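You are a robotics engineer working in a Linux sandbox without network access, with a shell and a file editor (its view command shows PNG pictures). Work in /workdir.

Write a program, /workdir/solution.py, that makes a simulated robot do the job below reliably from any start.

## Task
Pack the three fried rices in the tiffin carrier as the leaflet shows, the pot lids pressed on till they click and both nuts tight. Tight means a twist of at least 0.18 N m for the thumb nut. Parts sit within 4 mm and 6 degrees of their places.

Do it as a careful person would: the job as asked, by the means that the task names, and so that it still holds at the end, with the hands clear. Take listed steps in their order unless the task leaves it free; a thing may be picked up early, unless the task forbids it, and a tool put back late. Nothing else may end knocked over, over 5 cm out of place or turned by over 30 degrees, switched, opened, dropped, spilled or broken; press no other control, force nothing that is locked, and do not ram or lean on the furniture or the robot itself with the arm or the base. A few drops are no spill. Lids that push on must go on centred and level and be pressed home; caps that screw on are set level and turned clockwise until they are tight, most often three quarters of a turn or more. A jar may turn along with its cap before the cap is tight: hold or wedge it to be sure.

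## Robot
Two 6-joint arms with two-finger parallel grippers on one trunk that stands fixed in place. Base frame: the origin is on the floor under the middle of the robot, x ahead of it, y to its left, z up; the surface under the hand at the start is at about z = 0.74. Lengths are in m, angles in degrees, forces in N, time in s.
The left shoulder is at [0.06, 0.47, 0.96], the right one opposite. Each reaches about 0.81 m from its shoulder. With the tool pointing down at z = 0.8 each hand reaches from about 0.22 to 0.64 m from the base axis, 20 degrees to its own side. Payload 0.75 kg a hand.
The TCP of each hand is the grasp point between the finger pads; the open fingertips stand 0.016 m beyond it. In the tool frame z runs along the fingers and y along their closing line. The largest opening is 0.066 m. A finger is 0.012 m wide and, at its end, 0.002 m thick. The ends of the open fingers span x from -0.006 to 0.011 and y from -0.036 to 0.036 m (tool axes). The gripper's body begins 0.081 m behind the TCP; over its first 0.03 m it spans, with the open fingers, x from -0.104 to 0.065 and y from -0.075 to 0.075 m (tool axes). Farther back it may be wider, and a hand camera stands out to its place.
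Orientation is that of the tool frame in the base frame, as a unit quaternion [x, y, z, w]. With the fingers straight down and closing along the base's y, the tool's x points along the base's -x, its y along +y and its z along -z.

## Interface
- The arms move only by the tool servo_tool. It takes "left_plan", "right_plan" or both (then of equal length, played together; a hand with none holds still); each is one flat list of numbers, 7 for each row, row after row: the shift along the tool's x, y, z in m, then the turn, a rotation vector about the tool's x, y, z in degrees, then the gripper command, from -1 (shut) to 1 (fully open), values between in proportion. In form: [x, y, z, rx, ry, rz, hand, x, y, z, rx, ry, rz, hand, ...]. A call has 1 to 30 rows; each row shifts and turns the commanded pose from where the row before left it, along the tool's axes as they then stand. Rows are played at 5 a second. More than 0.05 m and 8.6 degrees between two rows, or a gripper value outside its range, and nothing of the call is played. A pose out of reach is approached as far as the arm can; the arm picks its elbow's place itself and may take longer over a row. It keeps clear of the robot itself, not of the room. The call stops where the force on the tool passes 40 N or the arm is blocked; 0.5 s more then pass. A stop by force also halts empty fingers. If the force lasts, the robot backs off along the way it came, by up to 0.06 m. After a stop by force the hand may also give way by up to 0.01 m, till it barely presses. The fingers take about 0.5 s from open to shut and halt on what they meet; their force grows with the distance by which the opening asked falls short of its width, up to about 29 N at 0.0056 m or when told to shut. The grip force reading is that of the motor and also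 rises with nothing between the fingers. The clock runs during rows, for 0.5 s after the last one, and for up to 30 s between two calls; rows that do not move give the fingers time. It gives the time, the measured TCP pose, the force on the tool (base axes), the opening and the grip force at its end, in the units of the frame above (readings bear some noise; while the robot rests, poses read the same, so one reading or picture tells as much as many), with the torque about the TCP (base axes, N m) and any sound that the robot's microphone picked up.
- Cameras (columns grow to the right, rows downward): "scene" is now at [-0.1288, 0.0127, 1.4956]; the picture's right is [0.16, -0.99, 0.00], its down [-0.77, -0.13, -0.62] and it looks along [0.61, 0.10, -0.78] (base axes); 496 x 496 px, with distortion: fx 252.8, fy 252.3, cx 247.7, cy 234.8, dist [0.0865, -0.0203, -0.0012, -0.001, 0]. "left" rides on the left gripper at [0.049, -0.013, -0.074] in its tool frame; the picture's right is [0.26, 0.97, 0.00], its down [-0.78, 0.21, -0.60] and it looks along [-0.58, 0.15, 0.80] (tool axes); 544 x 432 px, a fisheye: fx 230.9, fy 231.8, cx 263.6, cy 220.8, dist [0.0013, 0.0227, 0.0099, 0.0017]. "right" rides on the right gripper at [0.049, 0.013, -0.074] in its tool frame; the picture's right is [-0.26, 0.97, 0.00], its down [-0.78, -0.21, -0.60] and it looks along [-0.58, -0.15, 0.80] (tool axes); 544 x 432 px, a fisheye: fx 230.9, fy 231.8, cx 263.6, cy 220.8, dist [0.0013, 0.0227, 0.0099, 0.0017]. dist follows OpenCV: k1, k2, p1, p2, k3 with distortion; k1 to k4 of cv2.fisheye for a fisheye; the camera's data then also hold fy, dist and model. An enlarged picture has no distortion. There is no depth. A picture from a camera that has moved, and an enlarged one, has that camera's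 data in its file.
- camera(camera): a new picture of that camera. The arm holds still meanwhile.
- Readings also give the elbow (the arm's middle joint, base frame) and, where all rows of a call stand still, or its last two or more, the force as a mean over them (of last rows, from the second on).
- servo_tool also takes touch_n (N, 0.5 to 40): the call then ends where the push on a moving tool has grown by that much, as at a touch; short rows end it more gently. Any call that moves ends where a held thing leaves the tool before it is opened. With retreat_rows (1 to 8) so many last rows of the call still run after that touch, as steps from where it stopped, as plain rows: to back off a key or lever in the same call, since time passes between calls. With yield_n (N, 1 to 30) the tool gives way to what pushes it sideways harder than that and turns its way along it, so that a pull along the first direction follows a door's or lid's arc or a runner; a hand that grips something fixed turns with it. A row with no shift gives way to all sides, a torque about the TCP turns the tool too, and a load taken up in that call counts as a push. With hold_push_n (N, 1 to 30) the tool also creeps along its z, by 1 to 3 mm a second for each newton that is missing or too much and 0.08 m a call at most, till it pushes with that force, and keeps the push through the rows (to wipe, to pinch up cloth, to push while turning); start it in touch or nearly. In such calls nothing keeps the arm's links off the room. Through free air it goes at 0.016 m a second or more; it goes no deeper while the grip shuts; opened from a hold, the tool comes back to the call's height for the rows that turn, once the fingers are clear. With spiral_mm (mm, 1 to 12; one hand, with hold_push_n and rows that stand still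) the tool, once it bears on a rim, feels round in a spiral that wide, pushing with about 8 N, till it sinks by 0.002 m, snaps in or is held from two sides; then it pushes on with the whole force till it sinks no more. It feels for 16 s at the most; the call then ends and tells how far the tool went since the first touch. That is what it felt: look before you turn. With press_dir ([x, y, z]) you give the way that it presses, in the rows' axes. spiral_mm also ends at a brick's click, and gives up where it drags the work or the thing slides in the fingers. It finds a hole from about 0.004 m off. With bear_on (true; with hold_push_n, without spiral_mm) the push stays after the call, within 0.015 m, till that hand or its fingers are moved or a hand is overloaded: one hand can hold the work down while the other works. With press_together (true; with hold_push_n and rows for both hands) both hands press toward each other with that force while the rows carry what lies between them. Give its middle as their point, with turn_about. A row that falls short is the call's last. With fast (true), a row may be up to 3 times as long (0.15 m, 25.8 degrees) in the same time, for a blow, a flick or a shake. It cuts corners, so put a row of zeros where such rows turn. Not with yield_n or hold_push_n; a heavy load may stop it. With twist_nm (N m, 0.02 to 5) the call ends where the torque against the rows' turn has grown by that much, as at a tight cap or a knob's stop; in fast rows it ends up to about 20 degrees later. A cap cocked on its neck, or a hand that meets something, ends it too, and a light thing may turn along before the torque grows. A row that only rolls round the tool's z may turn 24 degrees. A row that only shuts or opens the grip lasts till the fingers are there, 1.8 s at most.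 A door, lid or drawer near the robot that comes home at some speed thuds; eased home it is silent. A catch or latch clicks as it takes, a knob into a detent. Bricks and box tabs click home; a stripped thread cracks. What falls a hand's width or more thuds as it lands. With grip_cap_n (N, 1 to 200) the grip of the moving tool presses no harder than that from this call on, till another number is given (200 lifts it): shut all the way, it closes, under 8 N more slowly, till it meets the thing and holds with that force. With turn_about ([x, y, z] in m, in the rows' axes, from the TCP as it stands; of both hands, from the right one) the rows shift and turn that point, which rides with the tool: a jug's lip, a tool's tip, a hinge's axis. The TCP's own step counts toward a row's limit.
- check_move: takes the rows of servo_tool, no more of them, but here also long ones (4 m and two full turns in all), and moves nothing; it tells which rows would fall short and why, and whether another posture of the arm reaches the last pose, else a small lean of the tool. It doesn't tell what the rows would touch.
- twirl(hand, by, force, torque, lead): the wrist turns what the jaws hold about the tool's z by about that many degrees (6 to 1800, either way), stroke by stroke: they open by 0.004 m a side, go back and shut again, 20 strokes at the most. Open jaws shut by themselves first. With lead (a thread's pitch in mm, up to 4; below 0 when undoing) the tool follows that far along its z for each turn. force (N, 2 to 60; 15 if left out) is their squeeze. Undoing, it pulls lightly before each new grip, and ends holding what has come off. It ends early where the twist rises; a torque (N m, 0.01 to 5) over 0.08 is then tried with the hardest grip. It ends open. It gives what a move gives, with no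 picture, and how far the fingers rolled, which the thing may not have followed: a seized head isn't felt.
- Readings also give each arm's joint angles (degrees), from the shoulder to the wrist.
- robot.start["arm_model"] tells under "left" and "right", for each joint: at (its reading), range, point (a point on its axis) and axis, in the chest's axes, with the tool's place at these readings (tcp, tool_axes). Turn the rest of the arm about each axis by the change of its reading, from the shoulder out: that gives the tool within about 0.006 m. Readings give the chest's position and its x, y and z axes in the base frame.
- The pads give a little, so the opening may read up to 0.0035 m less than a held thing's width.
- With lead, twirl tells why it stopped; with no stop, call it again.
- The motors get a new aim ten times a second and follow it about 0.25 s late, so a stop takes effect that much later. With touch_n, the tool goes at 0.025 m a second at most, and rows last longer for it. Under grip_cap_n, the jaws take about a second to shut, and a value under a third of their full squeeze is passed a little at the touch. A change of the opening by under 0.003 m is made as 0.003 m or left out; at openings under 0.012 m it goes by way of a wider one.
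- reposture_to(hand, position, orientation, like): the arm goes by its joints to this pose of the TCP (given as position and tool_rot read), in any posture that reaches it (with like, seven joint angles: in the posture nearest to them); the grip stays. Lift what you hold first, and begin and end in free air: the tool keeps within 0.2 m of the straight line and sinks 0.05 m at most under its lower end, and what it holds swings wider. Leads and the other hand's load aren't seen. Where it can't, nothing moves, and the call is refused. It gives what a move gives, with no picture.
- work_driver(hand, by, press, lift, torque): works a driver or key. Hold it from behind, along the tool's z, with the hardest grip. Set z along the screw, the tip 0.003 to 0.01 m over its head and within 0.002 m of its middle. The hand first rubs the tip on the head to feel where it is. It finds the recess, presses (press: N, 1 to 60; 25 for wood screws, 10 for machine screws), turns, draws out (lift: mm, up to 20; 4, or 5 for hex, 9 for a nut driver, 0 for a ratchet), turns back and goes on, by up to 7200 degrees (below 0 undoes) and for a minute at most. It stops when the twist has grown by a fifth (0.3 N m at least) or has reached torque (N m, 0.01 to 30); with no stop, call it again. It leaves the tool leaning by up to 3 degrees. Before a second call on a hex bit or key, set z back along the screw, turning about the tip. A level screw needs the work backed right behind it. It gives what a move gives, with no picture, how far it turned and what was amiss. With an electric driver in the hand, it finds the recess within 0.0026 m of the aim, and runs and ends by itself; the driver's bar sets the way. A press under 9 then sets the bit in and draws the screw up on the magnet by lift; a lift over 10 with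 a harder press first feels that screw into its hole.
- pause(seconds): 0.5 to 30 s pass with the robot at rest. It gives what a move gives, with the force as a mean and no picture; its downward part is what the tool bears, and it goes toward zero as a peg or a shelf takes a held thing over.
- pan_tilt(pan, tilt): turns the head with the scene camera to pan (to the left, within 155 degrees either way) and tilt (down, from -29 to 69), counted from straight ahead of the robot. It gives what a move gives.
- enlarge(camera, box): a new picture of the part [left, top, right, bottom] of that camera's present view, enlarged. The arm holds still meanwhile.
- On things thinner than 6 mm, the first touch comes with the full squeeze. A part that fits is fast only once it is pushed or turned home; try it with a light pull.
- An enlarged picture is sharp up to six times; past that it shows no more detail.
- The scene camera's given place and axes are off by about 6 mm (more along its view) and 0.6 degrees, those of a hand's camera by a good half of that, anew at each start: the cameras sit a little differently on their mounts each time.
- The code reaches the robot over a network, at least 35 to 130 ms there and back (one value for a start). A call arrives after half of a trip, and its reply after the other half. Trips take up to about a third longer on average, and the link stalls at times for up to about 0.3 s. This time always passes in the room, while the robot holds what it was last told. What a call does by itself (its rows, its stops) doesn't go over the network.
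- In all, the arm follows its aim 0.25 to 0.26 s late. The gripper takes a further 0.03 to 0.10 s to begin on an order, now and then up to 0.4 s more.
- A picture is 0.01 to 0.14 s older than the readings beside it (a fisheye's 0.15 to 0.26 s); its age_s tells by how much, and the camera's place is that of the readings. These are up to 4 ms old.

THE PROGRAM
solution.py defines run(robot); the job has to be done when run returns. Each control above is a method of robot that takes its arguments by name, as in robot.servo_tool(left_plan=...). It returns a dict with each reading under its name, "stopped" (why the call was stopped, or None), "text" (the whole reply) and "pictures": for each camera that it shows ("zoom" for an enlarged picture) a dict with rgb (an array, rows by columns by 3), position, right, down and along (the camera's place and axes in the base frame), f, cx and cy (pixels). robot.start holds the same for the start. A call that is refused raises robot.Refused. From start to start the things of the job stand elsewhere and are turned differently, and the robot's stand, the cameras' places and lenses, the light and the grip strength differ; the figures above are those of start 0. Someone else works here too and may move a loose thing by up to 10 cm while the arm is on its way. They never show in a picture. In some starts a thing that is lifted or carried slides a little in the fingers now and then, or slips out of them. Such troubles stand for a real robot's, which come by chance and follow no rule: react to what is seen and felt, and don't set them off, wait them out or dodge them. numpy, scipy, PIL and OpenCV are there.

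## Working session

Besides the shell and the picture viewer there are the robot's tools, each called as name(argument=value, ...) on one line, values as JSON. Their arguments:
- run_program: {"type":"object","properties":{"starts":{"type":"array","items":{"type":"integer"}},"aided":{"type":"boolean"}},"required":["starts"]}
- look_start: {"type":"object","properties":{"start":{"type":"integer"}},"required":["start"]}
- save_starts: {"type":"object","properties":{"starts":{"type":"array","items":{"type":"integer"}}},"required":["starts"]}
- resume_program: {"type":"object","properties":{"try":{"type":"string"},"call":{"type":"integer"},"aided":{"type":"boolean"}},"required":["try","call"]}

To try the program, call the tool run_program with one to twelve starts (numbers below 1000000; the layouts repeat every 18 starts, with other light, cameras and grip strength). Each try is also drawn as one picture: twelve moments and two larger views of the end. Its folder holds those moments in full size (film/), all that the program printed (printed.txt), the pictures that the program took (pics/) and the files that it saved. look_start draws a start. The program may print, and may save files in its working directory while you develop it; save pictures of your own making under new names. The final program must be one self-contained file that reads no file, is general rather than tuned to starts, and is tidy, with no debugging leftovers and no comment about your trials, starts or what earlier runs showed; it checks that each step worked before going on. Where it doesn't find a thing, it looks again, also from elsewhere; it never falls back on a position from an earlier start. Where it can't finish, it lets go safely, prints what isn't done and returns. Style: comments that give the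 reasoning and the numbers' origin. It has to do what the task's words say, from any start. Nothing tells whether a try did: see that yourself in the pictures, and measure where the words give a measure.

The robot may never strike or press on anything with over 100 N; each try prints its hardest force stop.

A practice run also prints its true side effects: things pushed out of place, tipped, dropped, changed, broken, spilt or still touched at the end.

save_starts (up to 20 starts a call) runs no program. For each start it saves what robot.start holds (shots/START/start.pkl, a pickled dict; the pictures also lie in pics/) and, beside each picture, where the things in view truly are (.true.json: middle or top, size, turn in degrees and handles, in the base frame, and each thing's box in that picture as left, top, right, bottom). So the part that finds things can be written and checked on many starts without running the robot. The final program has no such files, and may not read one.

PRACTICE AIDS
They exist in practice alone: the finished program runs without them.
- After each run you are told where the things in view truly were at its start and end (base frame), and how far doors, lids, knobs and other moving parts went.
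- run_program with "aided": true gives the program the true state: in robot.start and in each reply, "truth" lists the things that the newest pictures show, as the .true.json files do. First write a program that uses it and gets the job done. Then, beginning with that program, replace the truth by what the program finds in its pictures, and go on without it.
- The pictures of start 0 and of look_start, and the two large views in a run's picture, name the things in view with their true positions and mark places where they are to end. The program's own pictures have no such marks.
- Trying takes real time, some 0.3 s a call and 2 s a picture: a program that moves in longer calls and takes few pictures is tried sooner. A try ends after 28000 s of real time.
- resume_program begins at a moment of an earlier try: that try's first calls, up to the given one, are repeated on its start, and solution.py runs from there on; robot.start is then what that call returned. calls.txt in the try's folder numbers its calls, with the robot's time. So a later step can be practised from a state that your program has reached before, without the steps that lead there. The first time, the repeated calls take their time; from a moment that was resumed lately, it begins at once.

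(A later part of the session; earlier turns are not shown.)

```bash
cd /workdir && cat src/00_head.py src/10_geometry.py src/50_arm.py
```

```text
from collections import namedtuple
from functools import lru_cache, partial
from itertools import product

import cv2
import numpy as np
from scipy.spatial import ConvexHull
from scipy.spatial.transform import Rotation

PIXEL_ORIGIN = 0.5
# ---------------------------------------------------------------- geometry
MM = 0.001
UP = np.array([0.0, 0.0, 1.0])
rad, deg, norm = np.radians, np.degrees, np.linalg.norm


def rot_x(a):
    c, s = np.cos(a), np.sin(a)
    return np.array([[1, 0, 0], [0, c, -s], [0, s, c]])


def rot_y(a):
    c, s = np.cos(a), np.sin(a)
    return np.array([[c, 0, s], [0, 1, 0], [-s, 0, c]])


def rot_z(a):
    c, s = np.cos(a), np.sin(a)
    return np.array([[c, -s, 0], [s, c, 0], [0, 0, 1]])


def rot(vector):
    """Rotation matrix of a rotation vector."""
    return cv2.Rodrigues(np.array(vector, float))[0]


def rotvec(R):
    return Rotation.from_matrix(R).as_rotvec()


def pose(p=(0, 0, 0), R=None):
    T = np.eye(4)
    T[:3, 3] = p
    if R is not None:
        T[:3, :3] = R
    return T


def at(x, y, z):
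    """A pose without a turn, from mm."""
    return pose(np.array([x, y, z]) * MM)


def inv(T):
    return pose(-T[:3, :3].T @ T[:3, 3], T[:3, :3].T)


def apply(T, points):
    return np.asarray(points, float) @ T[:3, :3].T + T[:3, 3]


def shifted(T, shift):
    return pose(T[:3, 3] + shift, T[:3, :3])


def twisted(T, twist, centre=None):
    """T moved by a twist (shift, rotation vector about centre), in base axes."""
    centre = T[:3, 3] if centre is None else centre
    R = rot(twist[3:])
    return pose(centre + twist[:3] + R @ (T[:3, 3] - centre), R @ T[:3, :3])


def twist_to(A, B):
    """The twist about A's origin that takes pose A to pose B."""
    return np.r_[B[:3, 3] - A[:3, 3], rotvec(B[:3, :3] @ A[:3, :3].T)]


def unit(v):
    v = np.asarray(v, float)
    return v / np.maximum(norm(v, axis=-1, keepdims=True), 1e-12)


def cross(a, b):
    """np.cross without its overhead."""
    return np.stack([a[..., 1] * b[..., 2] - a[..., 2] * b[..., 1],
                     a[..., 2] * b[..., 0] - a[..., 0] * b[..., 2],
                     a[..., 0] * b[..., 1] - a[..., 1] * b[..., 0]], -1)


def yaw_of(T):
    return np.arctan2(T[1, 0] - T[0, 1], T[0, 0] + T[1, 1])


def tilt_of(T):
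    return np.arccos(np.clip(T[2, 2], -1, 1))


def wrap(a, period=2 * np.pi):
    return (a + period / 2) % period - period / 2


def heading(a):
    return np.array([np.cos(a), np.sin(a), 0.0])


def raised(T, height):
    return shifted(T, UP * height)


def blend(A, B, step, turn=rad(6)):
    """Poses on the straight way from A to B, without A, at most step and turn apart."""
    twist = twist_to(A, B)
    n = int(max(norm(twist[:3]) / step, norm(twist[3:]) / turn)) + 1
    return [twisted(A, twist * k / n) for k in range(1, n + 1)]
# ---------------------------------------------------------------- the arms
# Lengths and ranges follow robot.start["arm_model"]. The ranges are cut back so that
# neither the elbow nor the wrist comes near its straight position.
UPPER_ARM, FOREARM, HAND = np.array([0.06, 0, 0.3]), 0.3, 0.1997
RANGE = rad([[-170, -95, 31, -160, 18, -165], [170, 62, 168, 160, 118, 165]])
FARTHEST, LOWEST = 0.6025, rad(68.5)    # no aim goes beyond: the wrist's distance from the shoulder, the shoulder's angle
FRICTION = rad([0.13, 1.05, 0.35, 0.07, 0.18, 0.07])    # how far a moving joint trails its aim
STIFFNESS = np.array([43, 265, 227, 78, 37, 10.0])      # N m per rad, as on arms of this type
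# How far the true hand may lie from its readings (standard deviations):
PASSING = spread(1.5, 0.35)     # the part that is new once the arm has moved
ERRORS = np.r_[rad([1.5, 1.5, 2, 3, 2, 2.5]),           # joint offsets
               rad([0.2, 0.3, 0.5, 1.0, 1.0, 0.1]),     # sag per N m of gravity
               rad(np.full(12, 0.3)),                   # once a turn, as from an eccentric gear
               spread((9, 9, 6), 0.4),                  # the shoulder's seat, with the map's own error
               spread(1.5, 0.3),                        # the hand's seat
               PASSING]


class Trouble(Exception):
    """A step went otherwise than planned, so the scene has to be looked at anew."""

    def __init__(self, text, unseen=None, mapped=False):
        super().__init__(text)
        self.unseen = unseen    # the thing that was not where it was thought to be
        self.mapped = mapped    # whether the map shows already how things stand now


class Arm:
    """One arm. q holds its joint readings, T the best estimate of the true tool pose.

    A Kalman filter learns the difference from the hand camera's pictures.
    """

    def __init__(self, robot, name):
        self.robot, self.name = robot, name
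        self.shoulder = np.array([0.06, 0.47 if name == "left" else -0.47, 0.96])
        self.errors, self.cov = np.zeros(len(ERRORS)), np.diag(ERRORS ** 2)
        self.friction, self.calibrated = FRICTION.copy(), False
        self.opening = 66.0                 # as asked, in mm
        self.held = None                    # the thing in the hand
        self.grip = self.anchor = None      # its pose in the tool frame: as last seen, and as taken
        self.snaps = 0                      # how many snaps were heard during this arm's moves
        self.read(robot.start)
        self.aim, self.q_seen = self.fk(self.q), self.q

    def links(self, q):
        """The tool's pose, and a point on each joint's axis with that axis."""
        upper = rot_z(q[0]) @ rot_y(q[1])
        fore = upper @ rot_y(q[2])
        rolled = fore @ rot_z(q[3])
        R = rolled @ rot_y(q[4]) @ rot_z(q[5])
        elbow = self.shoulder + upper @ UPPER_ARM
        wrist = elbow + fore[:, 2] * FOREARM
        return (pose(wrist + R[:, 2] * HAND, R), np.array([self.shoulder, self.shoulder, elbow, wrist, wrist, wrist]),
                np.array([UP, upper[:, 1], upper[:, 1], fore[:, 2], rolled[:, 1], R[:, 2]]))

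    def fk(self, q):
        return self.links(q)[0]

    def jacobian(self, q):
        T, points, axes = self.links(q)
        return np.vstack([cross(axes, T[:3, 3] - points).T, axes.T])

    def ik(self, T, reach=np.inf):
        """Joint angles with the elbow up. The wrist is drawn in to within reach of the shoulder."""
        w = T[:3, 3] - T[:3, 2] * HAND - self.shoulder
        upper, d = norm(UPPER_ARM), min(norm(w), reach)
        azimuth, drop = np.arctan2(w[1], w[0]), np.arctan2(np.hypot(w[0], w[1]), w[2])
        a, b = (np.arccos(min(1, (u * u + d * d - v * v) / (2 * u * d))) for u, v in ((upper, FOREARM), (FOREARM, upper)))
        shoulder = drop - a - np.arctan2(UPPER_ARM[0], UPPER_ARM[2])
        M = (rot_z(azimuth) @ rot_y(drop + b)).T @ T[:3, :3]
        return np.array([azimuth, shoulder, drop + b - shoulder, np.arctan2(M[1, 2], M[0, 2]),
                         np.arctan2(np.hypot(M[0, 2], M[1, 2]), M[2, 2]), np.arctan2(M[2, 1], -M[2, 0])])

    @property
    def seat(self):
        """Where the shoulder truly is in the map. Near full stretch some millimetres count."""
        return self.shoulder + self.errors[24:27]

    def posture(self, T):
        """The joint angles for a true pose, near enough for planning."""
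        return self.ik(shifted(T, self.shoulder - self.seat))

    def strain(self, T, slack=0):
        """How awkward a pose is for the arm: 0 is easy, inf is out of range by over slack degrees."""
        q = self.posture(T)
        room = np.minimum(q - RANGE[0], RANGE[1] - q)
        return np.inf if room.min() < -rad(slack) else (np.maximum(1 - room / rad(25), 0) ** 2).sum() + 0.1 * q[5] ** 2

    # ---- from readings to true poses
    def effects(self, q):
        """How the errors act: on the joints, and as a further twist of the tool."""
        T, points, axes = self.links(q)
        p, R = T[:3, 3], T[:3, :3]
        # Guessed masses (kg) of upper arm, forearm, hand and load; the filter scales them.
        masses = [(0.8, 1, 0.4 * points[1] + 0.6 * points[2]), (0.75, 2, 0.55 * points[2] + 0.45 * points[3]),
                  (0.9, 5, 0.6 * points[3] + 0.4 * p), (0.25 * (self.held is not None and self.held.kind == "tier"), 5, p)]
        gravity = sum(9.8 * m * (np.arange(6) <= last) * cross(at - points, axes)[:, 2] for m, last, at in masses)
        on_joints = np.hstack([np.diag(v) for v in (np.ones(6), gravity, np.sin(q), np.cos(q))])
        at_shoulder = np.eye(6)
        at_shoulder[:3, 3:] = cross(np.eye(3), p - self.shoulder).T
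        return on_joints, np.hstack([at_shoulder, np.kron(np.eye(2), R), np.eye(6)])

    def true_pose(self, q):
        on_joints, on_tool = self.effects(q)
        return twisted(self.fk(q + on_joints @ self.errors[:24]), on_tool @ self.errors[24:])

    def reading_for(self, T):
        q = self.ik(T @ inv(self.T) @ self.fk(self.q), FARTHEST)
        for _ in range(3):
            q = self.ik(self.fk(q) @ inv(self.true_pose(q)) @ T, FARTHEST)
        return q

    def doubt(self):
        """Covariance of the tool's pose now. Call it once before each learn()."""
        keep = np.ones(len(ERRORS))
        keep[-6:] = 0.95 * np.exp(-norm(self.q - self.q_seen) / rad(60))
        self.errors = self.errors * keep
        self.cov = self.cov * np.outer(keep, keep) + np.diag((1 - keep ** 2) * ERRORS ** 2)
        self.q_seen = self.q
        self.place(self.q)
        on_joints, on_tool = self.effects(self.q)
        self.H = np.hstack([self.jacobian(self.q + on_joints @ self.errors[:24]) @ on_joints, on_tool])
        return self.H @ self.cov @ self.H.T

    def learn(self, T, cov):
        """Take in a fit that began from doubt() and ended at pose T with covariance cov."""
        before = self.H @ self.cov @ self.H.T
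        gain = self.cov @ self.H.T @ np.linalg.inv(before)
        for _ in range(2):
            self.errors = self.errors + gain @ twist_to(self.true_pose(self.q), T)
        self.cov = self.cov - gain @ (before - cov) @ gain.T
        self.place(self.q)

    def forget(self, share):
        """Drop a share of what was learnt, in case a wrong fit has crept in."""
        self.errors = (1 - share) * self.errors
        self.cov = (1 - share) * self.cov + share * np.diag(ERRORS ** 2)
        self.place(self.q)

    def place(self, q):
        self.q, self.T = q, self.true_pose(q)
        if self.held:
            self.held.T = self.T @ self.grip

    def read(self, reply):
        self.reply, self.width = reply, reply[self.name + "_width"] / MM
        self.snaps += any(sound in str(reply.get("heard")) for sound in ("snap", "click"))
        self.place(self.ik(pose(reply[self.name + "_position"], Rotation.from_quat(reply[self.name + "_tool_rot"]).as_matrix())))

    # ---- moving
    def send(self, aims):
        """Play a list of joint aims. Returns why the robot stopped early, or None."""
        rows, ends = [], []
        for q in aims:
            q = self.ik(self.fk(np.r_[q[0], min(q[1], LOWEST), q[2:]]), FARTHEST + MM)
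            for T in blend(ends[-1] if ends else self.aim, self.fk(q), 0.049, rad(8.4)):
                step = inv(ends[-1] if ends else self.aim) @ T
                rows.append([*step[:3, 3], *deg(rotvec(step[:3, :3])), self.opening / 33 - 1])
                ends.append(T)
        for k in range(0, len(rows), 30):
            self.read(self.robot.servo_tool(**{self.name + "_plan": np.ravel(rows[k:k + 30]).tolist()}))
            self.aim = ends[k:k + 30][-1]
            if self.reply["stopped"] or "out of reach" in self.reply["text"]:
                self.aim = self.fk(self.q)
                return self.reply["stopped"] or "out of reach"
        return None

    def follow(self, path, **options):
        """Take the true tool along a list of poses."""
        return self.drive([self.reading_for(T) for T in path], **options)

    def drive(self, readings, free=True, force=(0, 0, 0)):
        """Take the joints through a list of readings, pushing with force (N) on the way.

        Each joint's aim runs ahead by what its friction eats, and returns to the
        middle at the end. After a move through free air the remaining miss corrects
        both that lead and the remembered aim.
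        """
        qs = np.array([self.q, *readings])
        way, aims = np.zeros(6), []
        for before, q in zip(qs, qs[1:]):
            way = np.where(np.abs(q - before) > rad(0.02), np.sign(q - before), way)
            lead = way * self.friction + self.jacobian(q)[:3].T @ force / STIFFNESS
            aims += [q + lead] if aims else [before + lead, q + lead]
        stopped = self.send(aims + aims[-1:] + [qs[-1]])
        if stopped and free:
            raise Trouble(f"the {self.name} arm: {stopped}")
        if free:
            miss = self.q - qs[-1]
            chance = np.clip(miss, -rad(0.35), rad(0.35))       # so much may be mere stick and slip
            self.aim = self.fk(self.q - 0.65 * chance)
            self.friction = np.clip(self.friction - 0.4 * way * chance * FRICTION / FRICTION.max(), 0.6 * FRICTION, 1.4 * FRICTION)
        return stopped

    def line(self, T, step=0.012, **options):
        return self.follow(blend(self.T, T, step), **options)

    def miss(self, T, points=(TIPS,), height=0.3):
        """The largest miss of some points (tool frame); that in height counts less."""
        return norm((apply(self.T, points) - apply(T, points)) * [1, 1, height], axis=1).max()

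    def settle(self, T, tolerance=0.9 * MM, points=(TIPS,), step=0.012, height=0.3):
        """Go straight to T and correct by the readings till it is met."""
        for _ in range(4):
            if self.miss(T, points, height) < tolerance:
                break
            self.line(T, step)
            tolerance *= 1.15

    def nudge(self, shift, free=True):
        """Shift what an upright hand holds by some millimetres, more finely than line can.

        Near the shoulder's level the shoulder joint moves it straight up and down, and two wrist
        joints with little friction move it sideways. The other joints stay stuck as they are."""
        goal = self.held.p + shift
        for _ in range(3 if free else 1):
            rest, q = goal - self.held.p, self.q.copy()
            T, points, axes = self.links(q)
            ways = cross(axes, apply(T, self.grip[:3, 3]) - points)
            if abs(rest[2]) > 1.2 * MM:
                q[[1, 3, 4]] += np.linalg.solve(ways[[1, 3, 4]].T, rest)
            elif norm(rest[:2]) > 0.2 * MM:
                q[[3, 4]] += np.linalg.solve(ways[[3, 4], :2].T, rest[:2])
            else:
                break
            self.drive(np.linspace(self.q, q, 4)[1:], free)

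    def roll(self, angle, opening, step=22.5, **options):
        """Set the fingers, then turn the last joint alone, so that the hand stays where it is.
        A positive angle (degrees) is clockwise from above. Returns why it stopped early, or None."""
        n, hand, self.opening = int(np.ceil(abs(angle) / step)), [opening / 33 - 1], opening
        rows = ([0] * 6 + hand) * 2 + ([0] * 5 + [angle / n] + hand) * n
        self.read(self.robot.servo_tool(**{self.name + "_plan": rows}, **options))
        self.aim = self.fk(self.q) if self.reply["stopped"] else self.aim @ pose(R=rot_z(rad(angle)))
        return self.reply["stopped"]

    @property
    def twist(self):
        """The torque (N m) with which the work resists a clockwise turn."""
        return self.reply[self.name + "_wrist_torque"][2]

    def set_fingers(self, opening):
        """Open or shut (mm) where the hand is."""
        self.opening = opening
        self.send([self.ik(self.aim)] * 2)
```

```bash
cd /workdir && cat src/60_cell.py src/65_survey.py
```

```text
# ---------------------------------------------------------------- seeing and finding the way
CLEAR = 0.02            # the room that the hand keeps on its way


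def tool_at(point, azimuth, lean=0.0, bank=0.0):
    """The tool pose with the fingertips at point. They lean forward, toward azimuth, about
    their closing line, and are banked about the forward line."""
    R = rot_z(azimuth) @ rot_x(bank) @ rot_y(np.pi - lean)
    return pose(point - R @ TIPS, R)


class Room:
    """Tells how far a hand, or a thing, would be from a set of things."""

    def __init__(self, things):
        self.things = [(t.shape, inv(t.T)) for t in things]
        clouds = [t.cloud for t in things]
        self.cloud = np.vstack(clouds)
        self.low, self.high = (np.array([f(c, 0) for c in clouds]) for f in (np.min, np.max))

    def points_gap(self, points, far):
        gap = far
        for k in np.flatnonzero(((self.low < points.max(0) + far) & (self.high > points.min(0) - far)).all(1)):
            near = points[((points > self.low[k] - gap) & (points < self.high[k] + gap)).all(1)]
            if len(near):
                gap = min(gap, self.things[k][0].distance(apply(self.things[k][1], near)).min())
        return gap

    def gap(self, shape, T, far=CLEAR):
        points = apply(T, shape.cloud)
        gap = self.points_gap(points, far)
        near = self.cloud[((self.cloud > points.min(0) - gap) & (self.cloud < points.max(0) + gap)).all(1)]
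        return min(gap, shape.distance(apply(inv(T), near)).min()) if len(near) else gap

    def arm_gap(self, arm, T):
        """For all but the fingers. Less 4 mm, as it is less well known where these parts are."""
        elbow, wrist = arm.links(arm.ik(T))[1][2:4]
        forearm = self.points_gap(np.linspace(wrist, elbow, 8), CLEAR + 0.04) - 0.04
        return min(forearm, self.gap(BODY, T, CLEAR + 4 * MM) - 4 * MM)


class Cell:
    """The robot and what it knows of the table."""

    def __init__(self, robot):
        self.robot = robot
        self.arms = [Arm(robot, "left"), Arm(robot, "right")]
        self.things = []        # all that has been found, the board too
        self.carrier = []       # the frame, then the parts that are packed in it
        self.board = self.head = None       # head is the head camera's view, once it is set
        # Walls are kept clear of, but not looked for. Till the board is found, all the room
        # up to the tips of the rods counts as one; then comes the robot's own trunk.
        unknown, trunk = Shape(), Shape()
        unknown.box((150, 900), (-700, 800), (700, 945))
        trunk.box((-200, 180), (-300, 300), (500, 862))
        self.walls = [Thing("wall", pose(), unknown), Thing("wall", pose(), trunk)]
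        for arm in self.arms:
            self.find_mount(arm, View(robot.start["pictures"][arm.name]))

    @staticmethod
    def find_mount(arm, view):
        """Where the hand camera truly sits in the tool frame, from the fingers in its picture."""
        given = inv(arm.fk(arm.q)) @ view.T
        hand, found = Thing("hand", pose(), fingers(round(arm.width))), []
        for start in [np.zeros(3), *(np.eye(3) * 5 * MM), *(np.eye(3) * -5 * MM)]:
            view.T = given
            freedom = Freedom([view], view.T[:3, 3], spread(5, 0.35))
            fit = Fit([view], [hand], [freedom])
            fit.move_to(np.linalg.solve(freedom.root, np.r_[start, 0, 0, 0]))
            fit.search(800).refine()
            found.append((fit.score - 0.003 * fit.x @ fit.x, view.T))
        arm.mount, arm.lens = max(found, key=lambda f: f[0])[1], view

    def set_board(self, board):
        """With the board come the table and the leaflet that stands behind it."""
        around = Shape()
        around.box((-400, 600), (-700, 900), (-100, -9))
        around.box((190, 300), (-270, 270), (-9, 350))
        self.board, self.walls[0] = board, Thing("wall", board.T, around)

    def standing(self):
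        return [t for t in self.things if all(t is not arm.held for arm in self.arms)]

    def loose(self, kind=None, colour=None):
        return [t for t in self.things if t not in self.carrier and t is not self.board
                and kind in (None, t.kind) and colour in (None, t.colour)]

    def room(self, *without, beside=None):
        """All that stands, but for some things, and the hand of the arm beside with its load."""
        things = [t for t in self.standing() + self.walls if t not in without]
        if beside:
            things += [Thing("hand", beside.T, shape) for shape in (BODY, fingers(round(beside.width)))]
            things += [beside.held] if beside.held else []
        return Room(things)

    def close_up(self, camera, view, centre, radius):
        """An enlarged picture of a ball in the view, or None where it lies too far out."""
        uv = view.project(np.array([centre]))[0]
        half = max(view.f[0] * radius / norm(centre - view.T[:3, 3]), 32)
        if not view.shows(uv[None], 10)[0] or (view.model == "fisheye" and norm(uv - view.centre) + 1.4 * half > 240):
            return None
        box = np.clip(np.r_[uv - half, uv + half], 0, [view.width, view.height] * 2).round().astype(int)
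        return View(self.robot.enlarge(camera=camera, box=box.tolist())["pictures"]["zoom"], view.T)

    def look(self, arm, *targets, close=(), loose=(3, 2), helper=None, afar=()):
        """Take a picture with the hand camera, and fit to it what the hand holds, the
        hand itself and the targets, which may have moved by loose (mm, degrees).

        close and afar list balls (centre, radius) for the hand's and the head's camera to enlarge.
        With a helper, that arm's camera looks too. Returns the fit."""
        arms, held = [arm, helper] if helper else [arm], [arm.held] if arm.held else []
        hands, wide, views, moving = [], [], [], []
        for a in arms:
            doubt = a.doubt()
            own = [View(self.robot.camera(camera=a.name)["pictures"][a.name], a.T @ a.mount)]
            own += [v for v in (self.close_up(a.name, own[0], *ball) for ball in close) if v]
            hands.append(Thing("hand", a.T, fingers(max(0, round(a.width)))))
            moving.append(Freedom(hands[-1:] + own + held * (a is arm), a.T[:3, 3], doubt))
            wide, views = wide + own[:1], views + own
        heads = [v for v in (self.close_up("scene", self.head, *ball) for ball in afar) if v]
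        for view in heads:
            view.screens = [Thing("hand", arm.T, BODY)]
        views, everything = views + heads, self.standing() + held + hands
        groups = [[t] for t in self.loose() if t in self.standing()] + [self.carrier]
        sought = [g for g in groups if set(g) & set(targets)]

        def in_hand(scale):
            """The pads keep a thing centred and square to them, but it can swing about the closing line."""
            axes, swing = np.kron(np.eye(2), hands[0].T[:3, :3]), 1.5 if arm.held.kind in SMALL else 3
            sizes = scale * spread((1.5, 0.5, 1.5), (1.5, swing, 2))
            return Freedom(held, apply(hands[0].T, TIPS), axes @ np.diag(sizes ** 2) @ axes.T)

        def on_board(group, shift, turn):
            rise, tilt = (0.1, 0.01) if group is self.carrier else (0.5, 0.1) if group[0].level else (shift, 1.5 * turn)
            if group[0].kind in CUTLERY and group[0].level:         # seen edge-on it shows little, but the rack holds it
                shift, tilt, turn = shift / 6, turn / 12, turn / 4
            elif group[0].kind in CUTLERY and tilt_of(group[0].T) < rad(20):    # it leans, or hangs, in the holder
                shift, rise, tilt = shift / 4, 3 * shift, turn / 3
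            return Freedom(group, group[0].p, spread((shift, shift, rise), (tilt, tilt, turn)))

        def fit_held(grip, scale):
            arm.held.T = hands[0].T @ grip
            fit = Fit(views, held, [in_hand(scale)], everything).search(1000).refine()
            return fit, inv(hands[0].T) @ arm.held.T

        stages = [Fit([v], self.standing(), [m], everything).search().refine((3.0, 1.5)) for v, m in zip(wide, moving)]
        if held:
            # Starting from the pose in which it was taken keeps small errors from adding up.
            # Only where another pose fits clearly better has the thing slid in the fingers.
            usual, slid = fit_held(arm.anchor, 1), fit_held(arm.grip, 3)
            if slid[0].score > usual[0].score + 0.07:
                arm.anchor = slid[1]
                usual = fit_held(arm.anchor, 1)
            arm.held.T = hands[0].T @ usual[1]
            stages.append(usual[0])
        for group in sought:
            Fit(views, group, [on_board(group, *loose)], everything).search(1000).refine((3.0, 1.5))
        # At last all of it together, so that the errors of the map do not bend the hand's pose.
        x, mapped = np.concatenate([s.x for s in stages]), {t: t.T for g in groups if g not in sought for t in g}
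        for stage in stages[:len(arms)]:
            stage.move_to(0 * stage.x)
        if held:
            arm.held.T = hands[0].T @ arm.anchor
            stages[-1].freedoms[0].centre = apply(hands[0].T, TIPS)
        freedoms = [s.freedoms[0] for s in stages] + [on_board(g, *(loose if g in sought else (0.8, 0.5))) for g in groups]
        freedoms += [Freedom([v], v.T[:3, 3], spread(0.5, 0.04)) for v in heads]
        fit = Fit(views, self.standing() + held, freedoms, hands)
        fit.move_to(np.r_[x, np.zeros(len(fit.x) - len(x))])
        fit.refine((3.5, 2.3) * bool(helper) + (2.5,) * len(heads) + (1.5, 1.0, 0.7))
        for thing, T in mapped.items():
            thing.T = T
        if held:
            arm.grip = inv(hands[0].T) @ arm.held.T
        for a, hand, freedom in zip(arms, hands, moving):
            a.learn(hand.T, freedom.cov)
        return fit

    def sight(self, arm, thing, loose=(3, 2), least=0.35, **seeing):
        """Like look, but the thing has to show. If it does not, it is looked for farther round."""
        before = {t: t.T for t in self.standing()}
        for doubt in (loose, (9, 6)):
            fit = self.look(arm, thing, loose=doubt, **seeing)
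            if fit.share(self.carrier if thing in self.carrier else [thing]) >= least:
                return fit
            for t, T in before.items():
                t.T = T
        raise Trouble(f"the {thing} is not seen where it was", thing)

    @staticmethod
    def awkward(arm, T, rise, opening=0, room=None, slack=0):
        """The cost of working at tool pose T and up to rise over it. It is inf where the
        arm's range, or 2 mm of room, is missed by over slack (degrees, mm)."""
        poses = [raised(T, h) for h in np.linspace(0, rise, 2 + int(rise / 0.05))]
        cost = max(arm.strain(P, slack) for P in poses)
        if room and cost < np.inf:
            tips = min(room.gap(fingers(opening), P) for P in poses)
            rest = min(room.arm_gap(arm, P) for P in poses)
            cost += np.inf if min(tips, rest) < (2 - slack) * MM else 2 * (1 - min(2 * tips, rest) / CLEAR) ** 2
        return cost

    @staticmethod
    def arch(arm, start, goal, level, radius):
        """A way from start to goal: up to level, round the shoulder within radius, and down."""
        def drawn_in(T, radius):
            wrist = T[:3, 3] - T[:3, 2] * HAND - arm.seat
            out = norm(wrist[:2]) - min(radius, np.sqrt(max(0.598 ** 2 - wrist[2] ** 2, 0)))
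            return shifted(T, -max(out, 0) * unit(wrist * [1, 1, 0]))

        ups = [[drawn_in(P, 1) for P in [T] + blend(T, raised(T, level - T[2, 3]), 0.03)] for T in (start, goal)]
        A, B = (drawn_in(up[-1], radius) for up in ups)
        a, b = (T[:3, 3] - arm.shoulder for T in (A, B))
        a, b = (np.array([np.arctan2(v[1], v[0]), norm(v[:2])]) for v in (a, b))
        # Turning about the vertical keeps a load level. The joints tell which way round it goes.
        change, turn = arm.posture(B) - arm.posture(A), B[:3, :3] @ A[:3, :3].T
        spin = change[0] - change[5] + wrap(yaw_of(turn) - change[0] + change[5])
        rest = rotvec(rot_z(-spin) @ turn)
        n = int(max(norm((b - a) * [0.55, 1]) / 0.035, (abs(spin) + norm(rest)) / rad(7.5))) + 1
        across = []
        for s in np.arange(1, n + 1) / n:
            azimuth, out = a + s * (b - a)
            p = np.r_[(arm.shoulder + out * heading(azimuth))[:2], level]
            across.append(drawn_in(pose(p, rot_z(s * spin) @ rot(s * rest) @ A[:3, :3]), 1))
        path = [start]
        for T in ups[0][1:] + [A] + across + ups[1][:0:-1] + [goal]:
            if np.abs(T - path[-1]).max() > 1e-5:
                path += blend(path[-1], T, 0.04, rad(8))
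        return path[1:] or [goal]

    def other(self, arm):
        return self.arms[arm is self.arms[0]]

    def gaps(self, arm, opening):
        """A function that tells the room round this arm and its load at a tool pose."""
        room = self.room(beside=self.other(arm))
        shape = fingers(round(arm.width if arm.held else max(arm.width, opening)))

        def gap(T):
            load = room.gap(arm.held.shape, T @ arm.grip) if arm.held else CLEAR
            return min(load, room.gap(shape, T), room.arm_gap(arm, T))
        return gap

    def route(self, arm, goal, opening):
        """The lowest arch to goal that keeps clear of everything, or None. Where the
        way straight up is barred, it begins or ends with a short step aside."""
        gap = self.gaps(arm, opening)
        ends = [(T, gap(T)) for T in (arm.T, goal)]

        def clear(T):   # near its ends, the way need only be as clear as they are
            return gap(T) >= min(CLEAR, *(g + 0.15 * norm(T[:2, 3] - E[:2, 3]) for E, g in ends)) - 3 * MM

        def passable(path):
            qs = np.array([arm.posture(T) for T in path])
            within = (qs[1:] > RANGE[0] - rad(6)).all() and (qs[1:] < RANGE[1] + rad(6)).all()
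            return within and np.abs(np.diff(qs, axis=0)).max() < rad(35) and all(clear(T) for T in path[1::2] + path[::2])

        def by_way_of(A, B):
            first, last = (blend(*pair, 0.015) if pair[0] is not pair[1] else [] for pair in ((arm.T, A), (B, goal)))
            rises = np.arange(-int(abs(A[2, 3] - B[2, 3]) / 0.03), 10) * 0.03
            for rise, radius in sorted(product(rises, (0.6, 0.5, 0.4, 0.3)), key=lambda c: abs(c[0]) + (c[0] < 0) - 0.5 * c[1]):
                path = first + self.arch(arm, A, B, max(A[2, 3], B[2, 3]) + rise, radius) + last
                if passable([arm.T] + path):
                    return path
            return None

        def doors(T):
            steps = np.random.default_rng(0).normal([0, 0, 0.02, 0, 0, 0], [0.04, 0.04, 0.02, 0, 0, rad(12)], (60, 6))
            found = [D for D in (twisted(T, step) for step in steps) if passable([T] + blend(T, D, 0.012))]
            return [T] + sorted(found, key=lambda D: 2 * MM * min(arm.strain(raised(D, 0.04)), 5) - gap(D) - gap(raised(D, 0.05)))[:3]

        path = by_way_of(arm.T, goal)
        for pair in () if path else list(product(doors(arm.T), doors(goal)))[:0:-1]:
            path = path or by_way_of(*pair)
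        return path

    def travel(self, arm, goal, opening=None):
        """Go to goal. The other arm makes way first, unless it is at work."""
        if not self.other(arm).held and norm(goal[:2, 3] - arm.shoulder[:2]) > 0.25:
            self.park(self.other(arm))
        opening = arm.opening if opening is None else opening
        path = self.route(arm, goal, opening)
        if not path:
            raise Trouble(f"no clear way for the {arm.name} arm")
        arm.opening = opening
        arm.follow(path)

    def park(self, arm):
        """Beside the robot, where the hand is out of the other's way and of the head's view."""
        place = tool_at(np.array([0.25, 1.17 * arm.shoulder[1], 1.04]), 0.0)
        if norm(arm.T[:3, 3] - place[:3, 3]) > 0.04:
            self.travel(arm, place)
# ---------------------------------------------------------------- the map
TIERS = {"red": 4, "yellow": 50, "green": 96}      # from the bottom up, as in the leaflet, with their heights in mm
# The big things come first, since they hide the small ones.
PARTS = ([("frame", None)] + [("tier", c) for c in TIERS] + [("lid", None), ("handle", None)] + [("stick", None)] * 2
         + [("paddle", None)] + [("pot", c) for c in TIERS] + [("cap", None)] * 3 + [("nut", None)] * 2)
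RACK = {"stick": [(135, -255), (135, -305)], "paddle": [(133, -355)]}      # its holes, in the board's axes


class Survey(Cell):
    def __init__(self, robot):
        super().__init__(robot)
        self.missing = [Thing(kind, pose(), colour=colour) for kind, colour in PARTS]
        self.lost = set()       # the things that have been found once and were gone later
        self.fresh = False      # whether the map was surveyed during the present step
        self.bound = None       # a thing on its way into the carrier, its seat, and how high over it it may hang

    @property
    def frame(self):
        return self.carrier[0]

    def panorama(self):
        """The head camera's view of all that the arms can reach, blended from enlarged pictures."""
        head, f = self.head, 1250.0     # about their own focal length: a pixel is 0.8 mm on the board
        corners = np.array([[x, y, z] for x, z in ((0.19, 0.74), (0.74, 0.74), (0.68, 0.94)) for y in (-0.43, 0.69)])
        uv, local = head.project(corners).clip(2, head.width - 3), apply(inv(head.T), corners)
        origin, end = (extreme(local[:, :2] / local[:, 2:], 0) * f for extreme in (np.min, np.max))
        total = np.zeros((*(end - origin).astype(int)[::-1], 4), np.float32)
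        for u, v in product(*(np.linspace(a, b, 2 + int((b - a) / 88)).astype(int).tolist() for a, b in zip(uv.min(0), uv.max(0) - 100))):
            tile = View(self.robot.enlarge(camera="scene", box=[u, v, u + 100, v + 100])["pictures"]["zoom"])
            # Each has its own exposure, so they fade into each other.
            weight = np.outer(*(np.bartlett(n + 2)[1:-1] for n in (tile.height, tile.width)))[..., None]
            layers = np.dstack([tile.rgb * weight, weight]).astype(np.float32)
            total += cv2.warpAffine(layers, np.c_[np.diag(f / tile.f), -origin - tile.centre * f / tile.f], total.shape[1::-1])
        cx, cy = PIXEL_ORIGIN - origin
        axes = dict(zip(("right", "down", "along", "position"), head.T[:3].T))
        return View(dict(rgb=cv2.convertScaleAbs(total[..., :3] / np.maximum(total[..., 3:], 1e-9)), f=f, cx=cx, cy=cy, **axes))

    def survey(self, unseen=None):
        """Bring the map up to date from the head camera. What that does not show, the hands look for."""
        for arm in self.arms:
            self.park(arm)
        first = self.board is None
        if first:
            self.robot.pan_tilt(pan=0, tilt=50)
            self.head = View(self.robot.camera(camera="scene")["pictures"]["scene"])
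        view = self.panorama()
        if first:
            board = find_board(view)
            if board is None:
                raise Trouble("the board is not seen")
            self.set_board(board)
            self.things.append(board)
        finder = Finder(view, self.board.T)
        self.check_map(finder, unseen)
        self.seek(finder)
        if not self.carrier:
            raise Trouble("the frame is not seen")
        if first:
            freedoms = [Freedom([t], t.p, spread((1, 1, 0), (0, 0, 1))) for t in self.things]
            Fit([view], self.things, freedoms + [Freedom([view], view.T[:3, 3], spread(3, 0.2))]).refine()
            self.head.T = view.T
            self.set_board(self.board)
        for arm in self.arms:
            self.calibrate(arm)
        self.seek_by_hand()
        self.fresh = True

    def others(self, thing):
        return [t for t in self.things + self.walls[:1] if t is not thing]

    def lose(self, thing):
        self.things.remove(thing)
        self.lost.add(thing)
        self.missing.append(thing)
        self.missing.sort(key=lambda t: PARTS.index((t.kind, t.colour)))

    def check_map(self, finder, unseen):
        """Things that are gone from their places count as missing. Those that the head
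        cannot see are left in the map, unless a hand has looked for them in vain."""
        if self.carrier:
            fit = Fit([finder.view], self.carrier, [Freedom(self.carrier, self.frame.p, spread((10, 10, 0), (0, 0, 7)))], self.things)
            if fit.search(3000).refine().score < SURE:
                fit.move_to(0 * fit.x)      # a full carrier shows few of its edges; the hands will check its place
                if len(self.carrier) == 1:
                    self.lose(self.carrier.pop())
        for thing in [t for t in self.loose() if t in self.standing()]:
            before, shown = thing.T, in_sight(finder.view.T[:3, 3], thing.cloud + 3 * MM * UP, self.others(thing)).mean()
            if thing is unseen or finder.settle(thing, self.others(thing), 2, 2) < 0.85 * SURE and shown > 0.6:
                self.lose(thing)
            thing.T = before

    def rests_in_holes(self, thing):
        """Where a thing can be apart from the board: in the rack, or at or over its seat."""
        near = np.array(list(product(np.arange(-6, 7, 3), repeat=2))) * MM
        for hole in RACK.get(thing.kind, ()):
            yield np.eye(3), 0, np.array([hole]) * MM
        if self.bound and self.bound[0] is thing:
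            seat = inv(self.board.T) @ self.frame.T @ self.bound[1]
            tilts = [rot(rad(7) * heading(a)) for a in rad([0, 90, 180, 270])]
            for R, rise in product([np.eye(3)] + tilts, np.arange(0, self.bound[2], 4 * MM)):
                yield R @ seat[:3, :3], seat[2, 3] + rise, seat[:2, 3] + near
            if thing.kind in SMALL:     # it may have dropped on what is packed already
                top = self.carrier[-1 if thing.kind == "pot" else -2]
                places = apply(inv(self.board.T), top.p)[:2] + np.array(list(product(np.arange(-50, 51, 3), repeat=2))) * MM
                yield np.eye(3), top.p[2] - BOARD_TOP + (26 if top.kind == "tier" else 10) * MM, places

    def seek(self, finder, camera=None):
        """Look for the missing things. With the view of a hand's camera, a small thing's
        likeliest place is enlarged, since the wide picture does not show how it lies."""
        for thing in list(self.missing):
            others = self.others(thing)
            groups = [list(self.rests_in_holes(thing))]
            # Any straight edge is somewhat like a lying stick, so cutlery that shows in a hole is taken to be there.
            if thing.kind not in CUTLERY or finder.best(thing, others, groups) < SURE:
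                groups += [list(finder.rests(thing, others, leaning)) for leaning in {False, thing in self.lost}]
            sure = finder.best(thing, others, groups)
            zoom = camera and thing.kind in SMALL and sure > SURE / 2 and self.close_up(camera, finder.view, thing.middle, 0.04)
            if zoom:
                sure = Finder(zoom, self.board.T, finder.view).best(thing, others, groups)
            if sure > SURE:
                self.missing.remove(thing)
                self.things.append(thing)
                self.carrier += [thing] * (thing.kind == "frame")

    def calibrate(self, arm):
        """Two looks at the board from well above all that stands on it teach an arm where it truly is."""
        side, middle = np.sign(arm.shoulder[1]), self.board.p
        views = [([middle[0] - 0.03, middle[1] + side * 0.3, 0.985], 20, 0), ([middle[0] - 0.05, side * 0.17, 0.985], 45, 20)]
        for point, azimuth, lean in views if not arm.calibrated else ():
            self.travel(arm, tool_at(np.array(point), -side * rad(azimuth), rad(lean)))
            if self.look(arm).score < SURE:
                arm.forget(1)
                raise Trouble(f"the {arm.name} hand's camera does not show the board as expected")
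        arm.calibrated = True

    def seek_by_hand(self):
        """Look from close by at the places that the head cannot see, and then at the others."""
        spots = apply(self.board.T, [[x, y, 0.008] for x, y in product(*(np.arange(-h, h, 0.015) for h in BOARD_HALF + 0.04))])
        spots = spots[in_sight(np.array([*self.board.p[:2], 20]), spots, self.things + self.walls)]
        worth = np.where(in_sight(self.head.T[:3, 3], spots, self.things), 0.02, 1)
        for _ in range(8 if self.missing else 0):
            options, room = [], self.room()
            for arm, x, y, z, azimuth in product(self.arms, np.arange(0.3, 0.7, 0.07), np.arange(-0.55, 0.66, 0.08),
                                                 (0.87, 0.97), rad(np.arange(-120, 121, 40))):
                T = tool_at(np.array([x, y, z]), azimuth)
                if arm.strain(T) < 1.5 and min(room.gap(fingers(66), T), room.arm_gap(arm, T)) > 0.8 * CLEAR:
                    camera = T @ arm.mount
                    local = apply(inv(camera), spots)
                    seen = (norm(local, axis=1) < 0.33) & (unit(local)[:, 2] > 0.65)
                    seen[seen] = in_sight(camera[:3, 3], spots[seen], self.things + [Thing("hand", T, fingers(66))])
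                    options.append((worth[seen].sum(), arm, T, seen))
            _, arm, T, seen = max(options, key=lambda o: o[0])
            worth[seen] *= 0.2
            self.travel(arm, T, 66)
            view = self.look(arm).views[0]
            view.screens = [Thing("hand", arm.T, fingers(66))]
            self.seek(Finder(view, self.board.T), arm.name)
            if not self.missing:
                return
```

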